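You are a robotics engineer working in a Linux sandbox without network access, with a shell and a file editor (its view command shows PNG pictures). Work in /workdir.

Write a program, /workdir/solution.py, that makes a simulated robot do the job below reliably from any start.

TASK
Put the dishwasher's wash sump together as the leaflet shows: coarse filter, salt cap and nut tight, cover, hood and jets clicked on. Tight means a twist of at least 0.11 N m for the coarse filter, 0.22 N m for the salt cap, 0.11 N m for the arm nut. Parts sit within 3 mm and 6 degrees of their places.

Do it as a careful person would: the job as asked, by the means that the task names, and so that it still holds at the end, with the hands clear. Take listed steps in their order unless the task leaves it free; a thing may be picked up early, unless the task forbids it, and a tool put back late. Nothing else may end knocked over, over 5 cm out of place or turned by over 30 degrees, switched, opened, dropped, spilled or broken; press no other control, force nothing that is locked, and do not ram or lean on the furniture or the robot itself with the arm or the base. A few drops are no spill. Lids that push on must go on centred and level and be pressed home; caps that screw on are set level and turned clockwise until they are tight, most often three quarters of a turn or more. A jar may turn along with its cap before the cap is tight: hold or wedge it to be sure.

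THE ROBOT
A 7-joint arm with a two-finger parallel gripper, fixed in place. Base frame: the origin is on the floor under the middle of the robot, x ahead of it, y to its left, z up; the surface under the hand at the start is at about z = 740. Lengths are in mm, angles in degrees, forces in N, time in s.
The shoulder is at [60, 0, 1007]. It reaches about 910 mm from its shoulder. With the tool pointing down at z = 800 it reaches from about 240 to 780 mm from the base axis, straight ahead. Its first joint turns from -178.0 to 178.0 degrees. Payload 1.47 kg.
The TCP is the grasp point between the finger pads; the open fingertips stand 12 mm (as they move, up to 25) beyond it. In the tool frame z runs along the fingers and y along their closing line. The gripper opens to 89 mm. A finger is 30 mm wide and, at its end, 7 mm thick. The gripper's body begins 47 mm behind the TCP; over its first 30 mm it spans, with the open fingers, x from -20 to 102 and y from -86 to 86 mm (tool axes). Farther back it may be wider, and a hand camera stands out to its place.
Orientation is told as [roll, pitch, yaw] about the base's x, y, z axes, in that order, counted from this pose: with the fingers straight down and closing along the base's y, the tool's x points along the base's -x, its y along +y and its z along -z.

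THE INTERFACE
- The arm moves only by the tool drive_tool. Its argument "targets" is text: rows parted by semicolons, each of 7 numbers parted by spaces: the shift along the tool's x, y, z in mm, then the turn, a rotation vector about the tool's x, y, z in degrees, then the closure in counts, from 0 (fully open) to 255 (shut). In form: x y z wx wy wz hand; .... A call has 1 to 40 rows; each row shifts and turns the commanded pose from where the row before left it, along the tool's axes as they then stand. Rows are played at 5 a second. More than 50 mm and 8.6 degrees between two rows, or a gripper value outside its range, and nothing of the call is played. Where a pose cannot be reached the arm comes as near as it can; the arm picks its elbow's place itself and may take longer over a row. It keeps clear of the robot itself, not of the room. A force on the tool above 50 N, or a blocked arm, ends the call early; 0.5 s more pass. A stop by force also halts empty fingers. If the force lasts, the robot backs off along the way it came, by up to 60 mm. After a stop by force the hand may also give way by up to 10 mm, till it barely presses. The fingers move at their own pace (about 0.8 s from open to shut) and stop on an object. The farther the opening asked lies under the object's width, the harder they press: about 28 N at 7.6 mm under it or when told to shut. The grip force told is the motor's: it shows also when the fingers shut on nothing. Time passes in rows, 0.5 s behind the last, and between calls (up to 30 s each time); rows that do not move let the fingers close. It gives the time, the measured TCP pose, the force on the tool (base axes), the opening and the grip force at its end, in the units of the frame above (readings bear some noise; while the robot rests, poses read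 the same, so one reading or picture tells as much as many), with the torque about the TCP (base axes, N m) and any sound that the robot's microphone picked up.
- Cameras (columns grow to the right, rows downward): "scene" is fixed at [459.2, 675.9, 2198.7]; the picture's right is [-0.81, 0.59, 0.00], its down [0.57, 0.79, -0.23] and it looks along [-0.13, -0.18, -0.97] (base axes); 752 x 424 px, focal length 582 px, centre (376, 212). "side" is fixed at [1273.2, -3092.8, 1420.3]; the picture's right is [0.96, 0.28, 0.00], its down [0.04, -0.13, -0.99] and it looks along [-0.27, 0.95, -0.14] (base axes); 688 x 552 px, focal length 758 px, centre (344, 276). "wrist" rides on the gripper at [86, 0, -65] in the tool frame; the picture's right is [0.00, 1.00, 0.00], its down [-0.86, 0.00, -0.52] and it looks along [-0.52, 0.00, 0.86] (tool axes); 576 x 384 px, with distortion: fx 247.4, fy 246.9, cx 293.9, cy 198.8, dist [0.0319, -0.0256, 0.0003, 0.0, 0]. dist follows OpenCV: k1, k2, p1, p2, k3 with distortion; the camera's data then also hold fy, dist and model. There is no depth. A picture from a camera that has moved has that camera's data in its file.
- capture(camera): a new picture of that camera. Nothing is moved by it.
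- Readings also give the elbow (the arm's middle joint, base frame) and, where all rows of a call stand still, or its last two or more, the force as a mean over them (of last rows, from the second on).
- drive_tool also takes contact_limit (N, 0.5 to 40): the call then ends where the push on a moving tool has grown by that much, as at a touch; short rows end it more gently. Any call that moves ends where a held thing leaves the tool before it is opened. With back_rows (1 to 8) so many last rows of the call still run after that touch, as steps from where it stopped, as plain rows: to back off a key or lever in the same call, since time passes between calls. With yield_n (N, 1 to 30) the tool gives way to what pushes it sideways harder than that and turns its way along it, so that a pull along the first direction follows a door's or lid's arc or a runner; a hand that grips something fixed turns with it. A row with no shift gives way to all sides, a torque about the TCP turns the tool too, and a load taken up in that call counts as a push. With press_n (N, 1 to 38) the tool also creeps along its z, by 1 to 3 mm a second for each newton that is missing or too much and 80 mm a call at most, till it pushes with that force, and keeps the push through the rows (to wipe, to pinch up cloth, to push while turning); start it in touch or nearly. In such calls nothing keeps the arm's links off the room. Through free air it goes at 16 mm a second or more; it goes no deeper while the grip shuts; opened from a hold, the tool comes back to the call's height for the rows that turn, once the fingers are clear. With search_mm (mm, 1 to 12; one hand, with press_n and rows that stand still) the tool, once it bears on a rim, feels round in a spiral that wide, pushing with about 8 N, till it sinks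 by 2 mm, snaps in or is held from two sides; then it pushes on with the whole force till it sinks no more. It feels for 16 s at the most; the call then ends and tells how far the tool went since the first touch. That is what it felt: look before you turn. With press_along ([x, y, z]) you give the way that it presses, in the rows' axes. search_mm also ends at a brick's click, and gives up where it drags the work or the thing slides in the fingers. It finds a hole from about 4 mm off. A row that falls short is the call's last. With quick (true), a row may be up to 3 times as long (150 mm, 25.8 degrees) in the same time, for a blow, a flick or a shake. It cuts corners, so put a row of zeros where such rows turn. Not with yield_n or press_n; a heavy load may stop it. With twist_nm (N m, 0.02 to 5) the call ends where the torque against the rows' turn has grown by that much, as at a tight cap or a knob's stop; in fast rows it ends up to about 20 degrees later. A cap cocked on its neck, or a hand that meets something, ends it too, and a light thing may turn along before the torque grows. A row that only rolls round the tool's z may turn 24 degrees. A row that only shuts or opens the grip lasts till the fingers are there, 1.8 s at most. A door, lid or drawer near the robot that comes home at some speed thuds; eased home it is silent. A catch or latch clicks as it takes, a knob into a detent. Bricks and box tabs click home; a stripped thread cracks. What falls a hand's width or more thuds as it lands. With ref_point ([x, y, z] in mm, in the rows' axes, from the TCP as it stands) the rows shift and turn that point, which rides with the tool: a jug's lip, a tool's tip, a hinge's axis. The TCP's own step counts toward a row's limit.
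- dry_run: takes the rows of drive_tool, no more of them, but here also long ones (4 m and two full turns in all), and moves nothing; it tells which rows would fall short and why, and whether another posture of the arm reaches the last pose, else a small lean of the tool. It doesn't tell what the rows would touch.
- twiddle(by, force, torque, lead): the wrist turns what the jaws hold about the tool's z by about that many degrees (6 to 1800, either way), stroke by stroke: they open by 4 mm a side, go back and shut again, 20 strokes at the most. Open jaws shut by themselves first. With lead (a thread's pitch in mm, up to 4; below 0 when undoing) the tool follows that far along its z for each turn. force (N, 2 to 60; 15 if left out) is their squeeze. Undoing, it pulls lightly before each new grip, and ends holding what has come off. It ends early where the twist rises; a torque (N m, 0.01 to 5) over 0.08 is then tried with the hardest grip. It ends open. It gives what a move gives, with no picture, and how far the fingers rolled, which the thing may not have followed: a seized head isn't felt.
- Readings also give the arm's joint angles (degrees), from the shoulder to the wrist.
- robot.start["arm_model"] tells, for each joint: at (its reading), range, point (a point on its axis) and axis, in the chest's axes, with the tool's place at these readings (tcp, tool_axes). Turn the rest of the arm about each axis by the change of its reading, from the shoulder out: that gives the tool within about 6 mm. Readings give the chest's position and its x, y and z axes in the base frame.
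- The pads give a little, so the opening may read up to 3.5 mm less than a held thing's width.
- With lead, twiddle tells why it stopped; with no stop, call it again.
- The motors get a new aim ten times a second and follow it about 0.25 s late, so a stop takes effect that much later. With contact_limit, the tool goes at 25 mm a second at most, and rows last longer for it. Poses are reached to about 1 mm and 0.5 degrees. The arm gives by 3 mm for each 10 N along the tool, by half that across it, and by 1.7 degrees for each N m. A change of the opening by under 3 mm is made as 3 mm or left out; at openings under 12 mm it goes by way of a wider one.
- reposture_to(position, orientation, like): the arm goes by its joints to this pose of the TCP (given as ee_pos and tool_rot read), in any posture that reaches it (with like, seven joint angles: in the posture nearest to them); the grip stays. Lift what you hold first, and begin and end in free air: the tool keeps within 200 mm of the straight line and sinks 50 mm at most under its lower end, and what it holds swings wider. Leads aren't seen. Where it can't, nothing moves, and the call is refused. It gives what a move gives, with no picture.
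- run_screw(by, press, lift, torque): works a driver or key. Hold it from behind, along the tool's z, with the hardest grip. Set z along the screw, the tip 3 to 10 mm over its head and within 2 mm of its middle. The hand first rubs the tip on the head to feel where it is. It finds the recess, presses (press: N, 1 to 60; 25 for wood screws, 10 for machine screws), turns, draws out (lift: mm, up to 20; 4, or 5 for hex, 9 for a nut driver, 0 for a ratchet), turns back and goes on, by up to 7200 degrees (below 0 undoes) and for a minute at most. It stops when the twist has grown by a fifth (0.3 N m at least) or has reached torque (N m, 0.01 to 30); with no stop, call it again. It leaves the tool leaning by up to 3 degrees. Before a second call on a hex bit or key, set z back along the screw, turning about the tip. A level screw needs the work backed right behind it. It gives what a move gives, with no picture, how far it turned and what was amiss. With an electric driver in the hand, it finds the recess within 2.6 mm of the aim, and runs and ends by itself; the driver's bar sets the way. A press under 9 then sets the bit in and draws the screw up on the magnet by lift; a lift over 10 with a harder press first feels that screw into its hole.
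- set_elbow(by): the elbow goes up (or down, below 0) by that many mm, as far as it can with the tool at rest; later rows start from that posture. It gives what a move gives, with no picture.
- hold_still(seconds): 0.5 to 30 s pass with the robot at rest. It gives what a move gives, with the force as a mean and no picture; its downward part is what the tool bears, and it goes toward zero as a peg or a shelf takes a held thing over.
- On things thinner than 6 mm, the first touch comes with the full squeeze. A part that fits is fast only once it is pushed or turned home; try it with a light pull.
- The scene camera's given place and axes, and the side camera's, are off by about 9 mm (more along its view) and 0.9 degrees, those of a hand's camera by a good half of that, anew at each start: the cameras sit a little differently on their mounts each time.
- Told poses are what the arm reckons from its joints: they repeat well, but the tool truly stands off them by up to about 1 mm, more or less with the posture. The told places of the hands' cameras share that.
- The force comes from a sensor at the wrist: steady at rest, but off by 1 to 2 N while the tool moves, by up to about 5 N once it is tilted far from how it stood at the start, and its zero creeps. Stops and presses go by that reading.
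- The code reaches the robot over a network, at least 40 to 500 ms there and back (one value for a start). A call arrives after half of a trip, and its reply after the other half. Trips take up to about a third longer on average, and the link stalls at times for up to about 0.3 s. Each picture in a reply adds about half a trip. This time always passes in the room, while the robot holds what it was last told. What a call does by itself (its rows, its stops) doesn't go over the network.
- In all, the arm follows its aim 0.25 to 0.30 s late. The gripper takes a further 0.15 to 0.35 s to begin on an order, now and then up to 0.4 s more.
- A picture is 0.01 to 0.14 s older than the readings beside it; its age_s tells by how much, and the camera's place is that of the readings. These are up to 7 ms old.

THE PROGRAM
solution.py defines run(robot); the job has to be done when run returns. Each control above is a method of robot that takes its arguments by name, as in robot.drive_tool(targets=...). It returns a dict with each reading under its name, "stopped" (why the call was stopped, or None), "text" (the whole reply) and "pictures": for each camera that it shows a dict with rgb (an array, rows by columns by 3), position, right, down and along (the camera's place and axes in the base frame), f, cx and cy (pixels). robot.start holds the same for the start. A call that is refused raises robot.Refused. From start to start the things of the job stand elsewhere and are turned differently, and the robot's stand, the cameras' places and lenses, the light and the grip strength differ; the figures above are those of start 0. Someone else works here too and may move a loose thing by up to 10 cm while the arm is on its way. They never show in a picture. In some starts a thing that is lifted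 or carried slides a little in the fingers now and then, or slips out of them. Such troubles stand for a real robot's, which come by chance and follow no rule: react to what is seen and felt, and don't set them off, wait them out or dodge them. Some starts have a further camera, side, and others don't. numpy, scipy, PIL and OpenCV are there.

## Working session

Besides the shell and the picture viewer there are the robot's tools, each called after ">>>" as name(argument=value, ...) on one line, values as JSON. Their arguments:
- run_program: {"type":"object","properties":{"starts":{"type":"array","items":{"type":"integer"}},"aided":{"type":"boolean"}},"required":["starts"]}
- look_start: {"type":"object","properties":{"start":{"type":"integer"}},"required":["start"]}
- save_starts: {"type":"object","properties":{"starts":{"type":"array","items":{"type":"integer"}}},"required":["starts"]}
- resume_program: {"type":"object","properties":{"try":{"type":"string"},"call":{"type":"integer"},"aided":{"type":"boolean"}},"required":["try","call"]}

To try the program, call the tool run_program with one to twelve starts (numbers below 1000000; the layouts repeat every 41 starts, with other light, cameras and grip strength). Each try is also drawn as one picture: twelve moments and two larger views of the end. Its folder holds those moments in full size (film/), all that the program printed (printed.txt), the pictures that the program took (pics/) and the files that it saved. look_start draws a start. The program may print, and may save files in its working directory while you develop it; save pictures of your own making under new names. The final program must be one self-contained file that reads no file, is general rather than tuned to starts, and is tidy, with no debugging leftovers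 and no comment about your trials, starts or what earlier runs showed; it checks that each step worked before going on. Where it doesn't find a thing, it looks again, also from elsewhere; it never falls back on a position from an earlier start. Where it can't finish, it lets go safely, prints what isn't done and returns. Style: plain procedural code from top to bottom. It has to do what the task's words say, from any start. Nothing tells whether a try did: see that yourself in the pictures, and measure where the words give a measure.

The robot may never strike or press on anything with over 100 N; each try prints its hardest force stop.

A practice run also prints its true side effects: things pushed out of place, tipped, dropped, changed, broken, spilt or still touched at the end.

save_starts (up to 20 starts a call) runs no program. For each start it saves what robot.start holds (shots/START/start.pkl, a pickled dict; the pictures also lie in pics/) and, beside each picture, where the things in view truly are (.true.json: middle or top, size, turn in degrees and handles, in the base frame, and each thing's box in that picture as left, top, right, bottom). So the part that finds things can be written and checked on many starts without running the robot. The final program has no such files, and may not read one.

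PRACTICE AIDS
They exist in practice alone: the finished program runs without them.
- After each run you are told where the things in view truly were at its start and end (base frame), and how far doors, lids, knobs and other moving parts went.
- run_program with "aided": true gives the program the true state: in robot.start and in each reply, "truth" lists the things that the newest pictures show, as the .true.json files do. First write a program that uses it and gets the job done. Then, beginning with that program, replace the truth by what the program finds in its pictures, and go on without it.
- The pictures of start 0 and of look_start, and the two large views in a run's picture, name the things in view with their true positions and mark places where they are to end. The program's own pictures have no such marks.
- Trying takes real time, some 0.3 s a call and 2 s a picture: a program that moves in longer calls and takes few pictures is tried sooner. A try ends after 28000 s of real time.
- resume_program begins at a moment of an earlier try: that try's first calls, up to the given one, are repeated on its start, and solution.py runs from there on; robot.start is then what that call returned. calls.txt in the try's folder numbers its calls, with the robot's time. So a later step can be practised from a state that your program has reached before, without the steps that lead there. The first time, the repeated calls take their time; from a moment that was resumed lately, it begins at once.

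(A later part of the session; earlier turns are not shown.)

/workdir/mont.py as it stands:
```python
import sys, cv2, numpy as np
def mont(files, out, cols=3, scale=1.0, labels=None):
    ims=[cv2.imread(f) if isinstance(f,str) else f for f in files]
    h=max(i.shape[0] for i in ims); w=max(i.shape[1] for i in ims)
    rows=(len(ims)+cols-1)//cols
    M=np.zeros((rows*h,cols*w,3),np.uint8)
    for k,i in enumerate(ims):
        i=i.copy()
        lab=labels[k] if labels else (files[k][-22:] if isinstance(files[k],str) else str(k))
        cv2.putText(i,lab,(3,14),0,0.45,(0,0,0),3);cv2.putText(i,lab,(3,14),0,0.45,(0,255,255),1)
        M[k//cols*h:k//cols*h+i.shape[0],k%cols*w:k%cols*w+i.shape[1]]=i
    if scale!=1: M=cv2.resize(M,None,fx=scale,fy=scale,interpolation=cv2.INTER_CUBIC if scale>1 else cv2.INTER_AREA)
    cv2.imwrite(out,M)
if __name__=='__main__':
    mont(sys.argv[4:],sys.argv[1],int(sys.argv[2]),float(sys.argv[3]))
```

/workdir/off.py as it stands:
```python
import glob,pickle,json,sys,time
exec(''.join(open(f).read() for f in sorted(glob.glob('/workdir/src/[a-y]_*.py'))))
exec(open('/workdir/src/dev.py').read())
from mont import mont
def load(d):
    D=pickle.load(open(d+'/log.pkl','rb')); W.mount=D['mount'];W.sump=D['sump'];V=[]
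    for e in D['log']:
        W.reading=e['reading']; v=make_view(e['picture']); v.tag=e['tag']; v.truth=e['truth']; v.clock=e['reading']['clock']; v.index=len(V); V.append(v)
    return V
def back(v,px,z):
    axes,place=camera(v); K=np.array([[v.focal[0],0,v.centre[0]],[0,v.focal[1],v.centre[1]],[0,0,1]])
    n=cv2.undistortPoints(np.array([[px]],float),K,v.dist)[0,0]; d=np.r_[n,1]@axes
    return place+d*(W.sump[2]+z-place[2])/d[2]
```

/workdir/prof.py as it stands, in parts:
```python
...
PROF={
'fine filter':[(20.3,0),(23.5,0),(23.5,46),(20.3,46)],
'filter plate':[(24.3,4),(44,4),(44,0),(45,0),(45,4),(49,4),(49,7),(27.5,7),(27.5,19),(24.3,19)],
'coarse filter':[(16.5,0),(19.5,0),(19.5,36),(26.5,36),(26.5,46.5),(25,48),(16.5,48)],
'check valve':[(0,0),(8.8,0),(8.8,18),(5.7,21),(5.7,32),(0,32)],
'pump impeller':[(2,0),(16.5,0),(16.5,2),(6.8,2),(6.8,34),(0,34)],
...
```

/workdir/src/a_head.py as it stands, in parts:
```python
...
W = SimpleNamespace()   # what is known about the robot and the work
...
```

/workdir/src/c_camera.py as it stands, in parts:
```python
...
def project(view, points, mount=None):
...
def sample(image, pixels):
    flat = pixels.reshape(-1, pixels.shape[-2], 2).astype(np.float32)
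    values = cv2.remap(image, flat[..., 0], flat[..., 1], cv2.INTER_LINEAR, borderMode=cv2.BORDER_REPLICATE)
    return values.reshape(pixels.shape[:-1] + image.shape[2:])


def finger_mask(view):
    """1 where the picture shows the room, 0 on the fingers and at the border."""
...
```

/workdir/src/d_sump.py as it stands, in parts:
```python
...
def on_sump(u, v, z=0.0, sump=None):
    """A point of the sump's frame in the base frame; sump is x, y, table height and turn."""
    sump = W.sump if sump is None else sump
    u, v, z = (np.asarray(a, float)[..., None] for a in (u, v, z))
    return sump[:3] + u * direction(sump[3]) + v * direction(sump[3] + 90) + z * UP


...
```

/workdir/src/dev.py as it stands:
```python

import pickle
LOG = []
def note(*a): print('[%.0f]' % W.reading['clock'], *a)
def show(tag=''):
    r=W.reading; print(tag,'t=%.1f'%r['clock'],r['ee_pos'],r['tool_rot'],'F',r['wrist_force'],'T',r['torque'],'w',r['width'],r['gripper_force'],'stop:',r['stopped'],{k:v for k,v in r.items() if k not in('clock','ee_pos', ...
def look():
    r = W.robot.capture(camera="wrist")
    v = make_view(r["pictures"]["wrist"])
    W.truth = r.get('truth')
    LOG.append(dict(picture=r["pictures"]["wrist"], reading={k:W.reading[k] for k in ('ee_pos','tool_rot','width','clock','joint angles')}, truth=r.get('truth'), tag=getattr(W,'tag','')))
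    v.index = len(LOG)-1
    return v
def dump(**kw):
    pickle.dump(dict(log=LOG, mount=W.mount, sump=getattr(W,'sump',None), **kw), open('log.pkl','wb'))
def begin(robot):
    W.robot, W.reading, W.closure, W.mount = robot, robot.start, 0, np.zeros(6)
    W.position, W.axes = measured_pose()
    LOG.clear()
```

View /workdir/v/a.png

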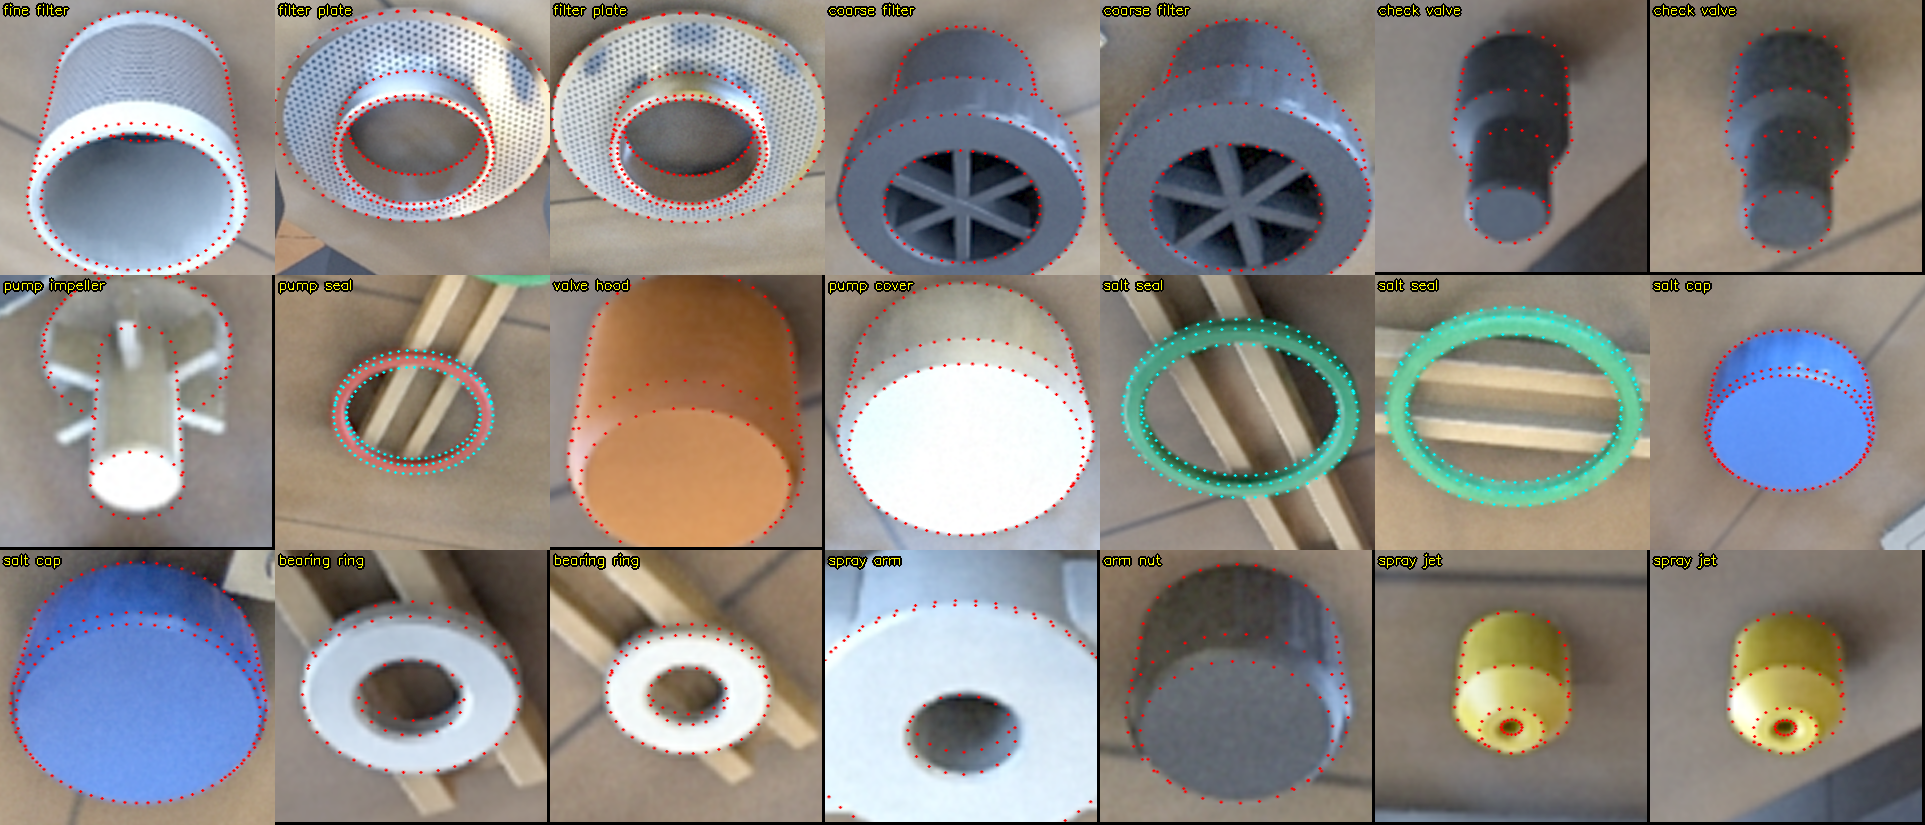

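```bash
cd /workdir && cat > t.py <<'E'
exec(open('prof.py').read().split("if __name__")[0])
np.set_printoptions(suppress=True,linewidth=200,precision=2)
def feat(c): c=np.log(c+8.0); return np.stack([c.mean(-1),c[...,0]-c[...,2],c[...,1]-(c[...,0]+c[...,2])/2],-1)
S={};pan=[]
for d in sorted(glob.glob('runs/008_*'))+['runs/019_start20']:
    V=[v for v in load(d) if v.tag=='survey']; refs=[]
    for v in V:
        G=on_sump(*np.meshgrid(np.arange(-200,150,6),np.arange(-350,330,6))); px=project(v,G); ok=sample(finger_mask(v),px)>.9
        F=feat(sample(v.rgb,px).astype(float))[ok]; wood=np.median(F,0); refs.append(wood)
        G=on_sump(*np.meshgrid(np.arange(-70,70,4),np.arange(-100,100,4)),12); px=project(v,G); ok=sample(finger_mask(v),px)>.9
        if ok.sum()>300: S.setdefault('sump',[]).append(np.median(feat(sample(v.rgb,px).astype(float))[ok],0)-wood)
        S.setdefault('wood',[]).extend(F[::300]-wood)
        for t in v.truth:
            if t['name'] in PROF:
                P=np.array(PROF[t['name']]); foot=np.array([*t['centre'][:2],t['foot_top_z'][0]]); h=P[:,1].max(); top=P[P[:,1]>h-0.6]; r=(top[:,0].min()+top[:,0].max())/2
                if 'jet' in t['name']: r=4
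                if 'plate' in t['name']: r,h=38,7
                if 'arm' in t['name'] and 'nut' not in t['name']: r=14
                a=np.arange(0,6.28,.3); px=project(v,foot+np.column_stack([r*np.cos(a),r*np.sin(a),h+0*a]))
                if (sample(finger_mask(v),px)>.9).all(): S.setdefault(t['name'],[]).append(np.median(feat(sample(v.rgb,px).astype(float)),0)-wood)
    print(d,np.array(refs).mean(0),np.array(refs).std(0))
for n,F in S.items(): print('%14s'%n,len(F),*[np.percentile(np.array(F)[:,k],[1,10,50,90,99]) for k in range(3)])
E
python t.py
```

```text
runs/008_start0 [ 4.9  0.1 -0. ] [0.02 0.04 0.  ]
runs/008_start1 [ 4.71  0.18 -0.03] [0.06 0.07 0.01]
runs/008_start10 [ 4.84 -0.06 -0.03] [0.04 0.07 0.  ]
runs/008_start11 [ 4.65  0.23 -0.01] [0.07 0.08 0.  ]
runs/008_start2 [ 4.85  0.14 -0.02] [0.07 0.05 0.  ]
runs/008_start3 [ 4.78  0.09 -0.01] [0.03 0.06 0.01]
runs/008_start4 [ 4.9   0.11 -0.02] [0.09 0.03 0.01]
runs/008_start5 [ 4.64  0.26 -0.02] [0.03 0.05 0.01]
runs/008_start6 [4.78 0.22 0.01] [0.03 0.08 0.  ]
runs/008_start7 [ 4.94  0.09 -0.02] [0.05 0.04 0.  ]
runs/008_start8 [ 4.96  0.11 -0.03] [0.05 0.07 0.01]
runs/008_start9 [4.94 0.08 0.01] [0.06 0.07 0.  ]
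runs/019_start20 [4.8  0.24 0.02] [0.04 0.04 0.  ]
          sump 78 [-0.48 -0.36 -0.22 -0.03  0.04] [-0.62 -0.56 -0.41 -0.27 -0.23] [-0.03 -0.02 -0.01 -0.    0.  ]
          wood 1059 [-1.17 -0.45 -0.02  0.37  0.69] [-0.69 -0.42  0.02  0.29  0.64] [-0.09 -0.03  0.    0.03  0.1 ]
 pump impeller 35 [0.52 0.58 0.66 0.78 0.81] [-0.32 -0.28 -0.16 -0.07 -0.01] [-0.02 -0.01  0.01  0.03  0.05]
     pump seal 39 [-0.24 -0.16 -0.02  0.05  0.09] [0.46 0.59 0.74 0.81 0.91] [-0.4  -0.38 -0.36 -0.3  -0.19]
   check valve 36 [-0.57 -0.52 -0.37 -0.28 -0.07] [-0.55 -0.47 -0.37 -0.28 -0.18] [-0.03 -0.03 -0.02 -0.    0.02]
     salt seal 43 [-0.16 -0.1   0.04  0.12  0.15] [-0.72 -0.64 -0.53 -0.42 -0.39] [0.38 0.48 0.52 0.56 0.58]
     spray arm 35 [0.51 0.58 0.68 0.76 0.81] [-0.41 -0.37 -0.24 -0.1  -0.08] [-0.01 -0.    0.02  0.05  0.08]
    valve hood 30 [-0.38 -0.12  0.11  0.28  0.39] [0.32 0.57 1.04 1.21 1.36] [-0.09 -0.01  0.09  0.13  0.15]
      salt cap 36 [-0.02  0.02  0.1   0.27  0.47] [-1.5  -1.43 -1.2  -0.91 -0.49] [-0.1  -0.08 -0.04 -0.    0.02]
       arm nut 31 [-0.51 -0.46 -0.37 -0.2  -0.01] [-0.49 -0.38 -0.22 -0.08  0.08] [-0.04 -0.03 -0.02  0.02  0.05]
     spray jet 106 [-0.08  0.21  0.35  0.49  0.59] [0.1  0.46 0.68 0.91 1.09] [0.1  0.23 0.35 0.43 0.48]
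   fine filter 24 [0.35 0.42 0.52 0.58 0.7 ] [-0.42 -0.35 -0.2  -0.12 -0.06] [0.   0.   0.01 0.03 0.04]
 coarse filter 29 [-0.38 -0.3  -0.1   0.4   0.49] [-0.67 -0.64 -0.49 -0.37 -0.3 ] [-0.05 -0.05 -0.03 -0.01  0.01]
    pump cover 32 [0.51 0.58 0.69 0.77 0.82] [-0.41 -0.32 -0.2  -0.11 -0.03] [-0.02 -0.01  0.01  0.03  0.07]
  filter plate 18 [0.07 0.17 0.44 0.67 0.77] [-0.52 -0.5  -0.29 -0.09 -0.07] [-0.03 -0.03 -0.    0.03  0.03]
  bearing ring 43 [0.53 0.59 0.68 0.79 0.8 ] [-0.31 -0.28 -0.18 -0.05 -0.02] [-0.01  0.    0.02  0.04  0.06]
```

```bash
cd /workdir && cat > t.py <<'E'
exec(open('off.py').read())
x,IP,IB,R=pickle.load(open('ba2.pkl','rb'))
V=load('runs/015_start3'); W.mount=x[R[0]['im']]
ims=[]
for i,z in ((7,104),(8,104),(7,112),(8,112)):
    v=V[i]; c=0.25; a=np.arange(160,-160,-c); b=np.arange(30,-30,-c)
    G=on_sump(33.8+b[:,None]+0*a,-16.8+a+0*b[:,None],z); I=sample(v.rgb,project(v,G))[...,::-1].copy(); I=(255*(I/255)**1.6).astype(np.uint8)
    for k in range(-150,151,10):
        for j in range(-20,21,10): cv2.circle(I,(int((160-k)/c),int((30-j)/c)),1 if k%50 else 2,(0,0,255),-1)
    ims.append(I)
mont(ims,'v/a.png',1,1.3)
for s in range(30):
    for f in glob.glob('shots/%d/pics/*.true.json'%s):
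        for t in json.load(open(f))['things']:
            if t['name'] in('sump leaflet','ring rest') and s<4: print(s,t)
E
python t.py; python - <<'E'
import pickle
for e in pickle.load(open('/workdir/runs/019_start3/log.pkl','rb'))['log'][10:22]:
    for t in e['truth']:
        if 'leaflet' in t['name'] or 'rest' in t['name'] or 'pack' in t['name']: s=t; print(t)
E
```

```text
1 {'name': 'ring rest', 'centre': [522.0, 281.0, 744.0], 'size': [22.0, 215.0, 9.0], 'yaw': -44.0, 'tilt': 0, 'foot_top_z': [740.0, 749.0], 'box': [256, 152, 346, 228]}
1 {'name': 'ring rest', 'centre': [522.0, 281.0, 744.0], 'size': [22.0, 215.0, 9.0], 'yaw': -44.0, 'tilt': 0, 'foot_top_z': [740.0, 749.0], 'box': [306, 324, 366, 332]}
1 {'name': 'ring rest', 'centre': [522.0, 281.0, 744.0], 'size': [22.0, 215.0, 9.0], 'yaw': -44.0, 'tilt': 0, 'foot_top_z': [740.0, 749.0], 'box': [374, 244, 404, 251]}
2 {'name': 'sump leaflet', 'centre': [515.0, 660.0, 873.0], 'size': [420.0, 193.0, 265.0], 'yaw': -48.0, 'tilt': 0, 'foot_top_z': [740.0, 1005.0], 'box': [308, 86, 605, 393]}
2 {'name': 'sump leaflet', 'centre': [515.0, 660.0, 873.0], 'size': [420.0, 193.0, 265.0], 'yaw': -48.0, 'tilt': 0, 'foot_top_z': [740.0, 1005.0], 'box': [353, 252, 421, 307]}
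2 {'name': 'sump leaflet', 'centre': [515.0, 660.0, 873.0], 'size': [420.0, 193.0, 265.0], 'yaw': -48.0, 'tilt': 0, 'foot_top_z': [740.0, 1005.0], 'box': [435, 168, 497, 272]}
{'name': 'sump leaflet', 'centre': [760.0, 65.0, 873.0], 'size': [420.0, 193.0, 265.0], 'yaw': -97.0, 'tilt': 0, 'foot_top_z': [740.0, 1005.0]}
{'name': 'ring rest', 'centre': [511.0, -206.0, 744.0], 'size': [22.0, 215.0, 9.0], 'yaw': -95.0, 'tilt': 0, 'foot_top_z': [740.0, 749.0]}
{'name': 'ring rest', 'centre': [511.0, -206.0, 744.0], 'size': [22.0, 215.0, 9.0], 'yaw': -95.0, 'tilt': 0, 'foot_top_z': [740.0, 749.0]}
{'name': 'sump leaflet', 'centre': [760.0, 65.0, 873.0], 'size': [420.0, 193.0, 265.0], 'yaw': -97.0, 'tilt': 0, 'foot_top_z': [740.0, 1005.0]}
{'name': 'ring rest', 'centre': [511.0, -206.0, 744.0], 'size': [22.0, 215.0, 9.0], 'yaw': -95.0, 'tilt': 0, 'foot_top_z': [740.0, 749.0]}
{'name': 'sump leaflet', 'centre': [760.0, 65.0, 873.0], 'size': [420.0, 193.0, 265.0], 'yaw': -97.0, 'tilt': 0, 'foot_top_z': [740.0, 1005.0]}
{'name': 'ring rest', 'centre': [511.0, -206.0, 744.0], 'size': [22.0, 215.0, 9.0], 'yaw': -95.0, 'tilt': 0, 'foot_top_z': [740.0, 749.0]}
{'name': 'sump leaflet', 'centre': [760.0, 65.0, 873.0], 'size': [420.0, 193.0, 265.0], 'yaw': -97.0, 'tilt': 0, 'foot_top_z': [740.0, 1005.0]}
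{'name': 'ring rest', 'centre': [511.0, -206.0, 744.0], 'size': [22.0, 215.0, 9.0], 'yaw': -95.0, 'tilt': 0, 'foot_top_z': [740.0, 749.0]}
{'name': 'sump leaflet', 'centre': [760.0, 65.0, 873.0], 'size': [420.0, 193.0, 265.0], 'yaw': -97.0, 'tilt': 0, 'foot_top_z': [740.0, 1005.0]}
{'name': 'sump leaflet', 'centre': [760.0, 65.0, 873.0], 'size': [420.0, 193.0, 265.0], 'yaw': -97.0, 'tilt': 0, 'foot_top_z': [740.0, 1005.0]}
{'name': 'sump leaflet', 'centre': [760.0, 65.0, 873.0], 'size': [420.0, 193.0, 265.0], 'yaw': -97.0, 'tilt': 0, 'foot_top_z': [740.0, 1005.0]}
```

View /workdir/v/a.png

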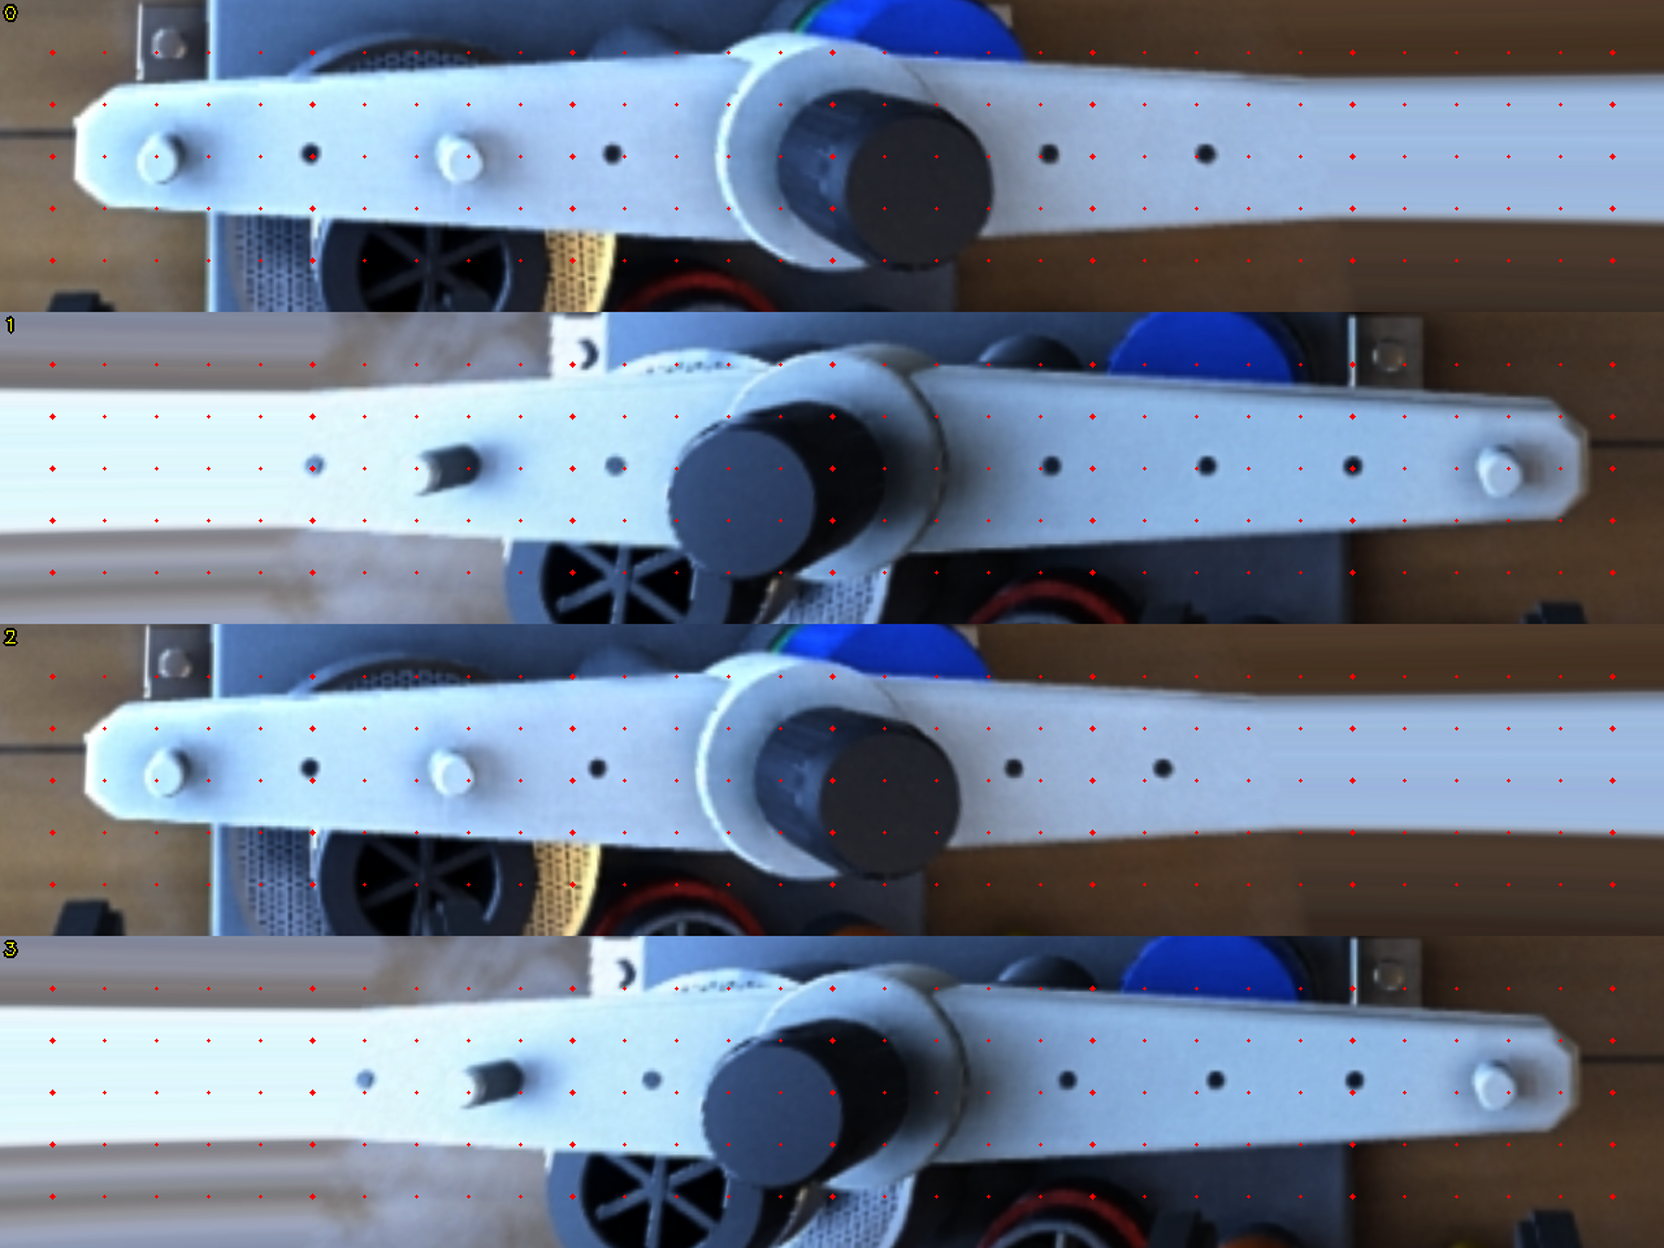

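```bash
cd /workdir && ls && wc -l src/*.py && cat src/a_head.py src/b_motion.py
```

```text
ba.py
ba2.pkl
ba2.py
devlib.py
e1.py
e10.py
e11.py
e12.py
e13.py
e14.py
e15.py
e2.py
e3.py
e4.py
e5.py
e6.py
e7.py
e8.py
e9.py
fit3.pkl
geo.py
m1.py
m2.py
m3.py
mont.py
mos.py
off.py
pics
prof.py
runs
rz.py
sh.py
shots
solution.py
src
start0
t.py
v
x1.py
x2.py
   34 src/a_head.py
  111 src/b_motion.py
   84 src/c_camera.py
  136 src/d_sump.py
   19 src/dev.py
   50 src/e_plan.py
  434 total
"""Assembles the dishwasher's wash sump in the order of its leaflet.

Lengths are in mm, angles in degrees, forces in N.  A tool pose is a position, a heading (the
compass direction of the hand camera's side) and a lean (of the fingers toward that side).
The sump's frame has u toward the leaflet, v along the sump to the left and z up from the table.
"""
from types import SimpleNamespace

import cv2
import numpy as np
from scipy.optimize import least_squares
from scipy.spatial.transform import Rotation

UP = np.array([0.0, 0.0, 1.0])
SHOULDER = np.array([60.0, 0.0, 1007.0])
TABLE_Z = 740.0
FULL_OPENING = 88.7
MAX_SWING = 158.0       # heading against the arm's own bearing that the last joint allows

# Bosses of the sump: u, v, height of the rim, inner radius of the rim.
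BOSSES = {
    "bowl": (0.0, 55.0, 42.6, 45.8),
    "pump": (-44.2, -26.3, 32.7, 18.3),
    "valve": (-48.2, -83.4, 30.7, 9.4),
    "salt": (37.9, -75.5, 42.9, 16.8),
    "tower": (33.8, -16.8, 83.5, 13.1),
}

W = SimpleNamespace()   # what is known about the robot and the work


class Failure(Exception):
    """A step that could not be done."""


# ---------------------------------------------------------------- moving the arm

def wrap(angle):
    return (angle + 180.0) % 360.0 - 180.0


def direction(angle):
    return np.array([np.cos(np.radians(angle)), np.sin(np.radians(angle)), 0.0])


def bearing(point):
    return np.degrees(np.arctan2(point[1] - SHOULDER[1], point[0] - SHOULDER[0]))


def reach(point):
    return np.hypot(point[0] - SHOULDER[0], point[1] - SHOULDER[1])


def tool_axes(heading, lean=0.0):
    """The tool's x, y and z as columns."""
    c, s = np.cos(np.radians(lean)), np.sin(np.radians(lean))
    x, z = c * direction(heading) + s * UP, s * direction(heading) - c * UP
    return np.column_stack([x, np.cross(z, x), z])


def heading_and_lean(axes):
    heading = np.degrees(np.arctan2(axes[0, 1], -axes[1, 1]))
    return heading, np.degrees(np.arctan2(axes[2, 0], -axes[2, 2]))


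def measured_pose():
    turn = Rotation.from_euler("xyz", W.reading["tool_rot"], degrees=True).as_matrix()
    return np.array(W.reading["ee_pos"], float), turn @ np.diag([-1.0, 1.0, -1.0])


def tip_length(opening):
    """How far the fingertips stand beyond the TCP."""
    return np.interp(opening, [0, 16, 26, 37, 47, 58, 68, 78, 89],
                     [24.4, 25.3, 25.2, 24.6, 23.4, 21.6, 19.4, 16.6, 12.5])


def counts(opening):
    return int(np.clip(round(255 * (1 - opening / FULL_OPENING)), 0, 255))


def reposture(position, heading, lean=0.0, like=None):
    """Go to a pose by the joints; afterwards the commanded pose is known exactly."""
    axes = tool_axes(heading, lean)
    angles = Rotation.from_matrix(axes @ np.diag([-1.0, 1.0, -1.0])).as_euler("xyz", degrees=True)
    W.reading = W.robot.reposture_to(position=[float(x) for x in position],
                                     orientation=[float(x) for x in angles],
                                     like=[float(x) for x in like or W.reading["joint angles"]])
    W.position, W.axes = np.array(position, float), axes


def drive(poses, **options):
    """Play a list of (position, axes) as rows; returns why it stopped early, or None."""
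    for first in range(0, len(poses), 40):
        rows = []
        for position, axes in poses[first:first + 40]:
            shift = W.axes.T @ (position - W.position)
            turn = Rotation.from_matrix(W.axes.T @ axes).as_rotvec(degrees=True)
            rows.append(" ".join("%.3f" % x for x in [*shift, *turn]) + " %d" % W.closure)
            W.position, W.axes = position, axes
        W.reading = W.robot.drive_tool(targets="; ".join(rows), **options)
        if W.reading["stopped"]:
            return W.reading["stopped"]
    return None


def path_to(position, heading, lean, step):
    """Poses along a straight line that bends round the robot, with the wrist within its range."""
    start, position = W.position, np.array(position, float)
    heading0, lean0 = heading_and_lean(W.axes)
    heading0 = bearing(start) + wrap(heading0 - bearing(start))
    heading = bearing(position) + wrap(heading - bearing(position))
    swing0, swing = heading0 - bearing(start), heading - bearing(position)
    nearest = min(reach(start), reach(position), 300.0)
    t = np.linspace(0, 1, 201)
    points = start + t[:, None] * (position - start)
    flat = points[:, :2] - SHOULDER[:2]
    points[:, :2] = SHOULDER[:2] + flat * np.maximum(1, nearest / np.hypot(*flat.T))[:, None]
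    headings = heading0 + t * (heading - heading0)
    limit = max(abs(swing0), abs(swing), MAX_SWING)
    headings = np.clip(headings, bearing(points.T) - limit, bearing(points.T) + limit)
    leans = lean0 + t * (lean - lean0)
    cost = np.maximum(np.linalg.norm(np.diff(points, axis=0), axis=1) / step,
                      np.hypot(np.diff(headings), np.diff(leans)) / 7.5)
    cost = np.r_[0, np.cumsum(cost + 1e-9)]
    marks = np.linspace(0, cost[-1], int(np.ceil(cost[-1])) + 1)[1:]
    table = np.column_stack([np.interp(marks, cost, x) for x in (*points.T, headings, leans)])
    return [(row[:3], tool_axes(row[3], row[4])) for row in table]


def move(position, heading=None, lean=None, step=40.0, **options):
    """Move in free air and come to rest."""
    now = heading_and_lean(W.axes)
    poses = path_to(position, now[0] if heading is None else heading,
                    now[1] if lean is None else lean, step)
    stopped = drive(poses + poses[-1:], **options)
    if stopped:
        W.position, W.axes = measured_pose()
    return stopped


def set_opening(opening):
    W.closure = counts(opening)
    drive([(W.position, W.axes)])
    return W.reading["width"]
```

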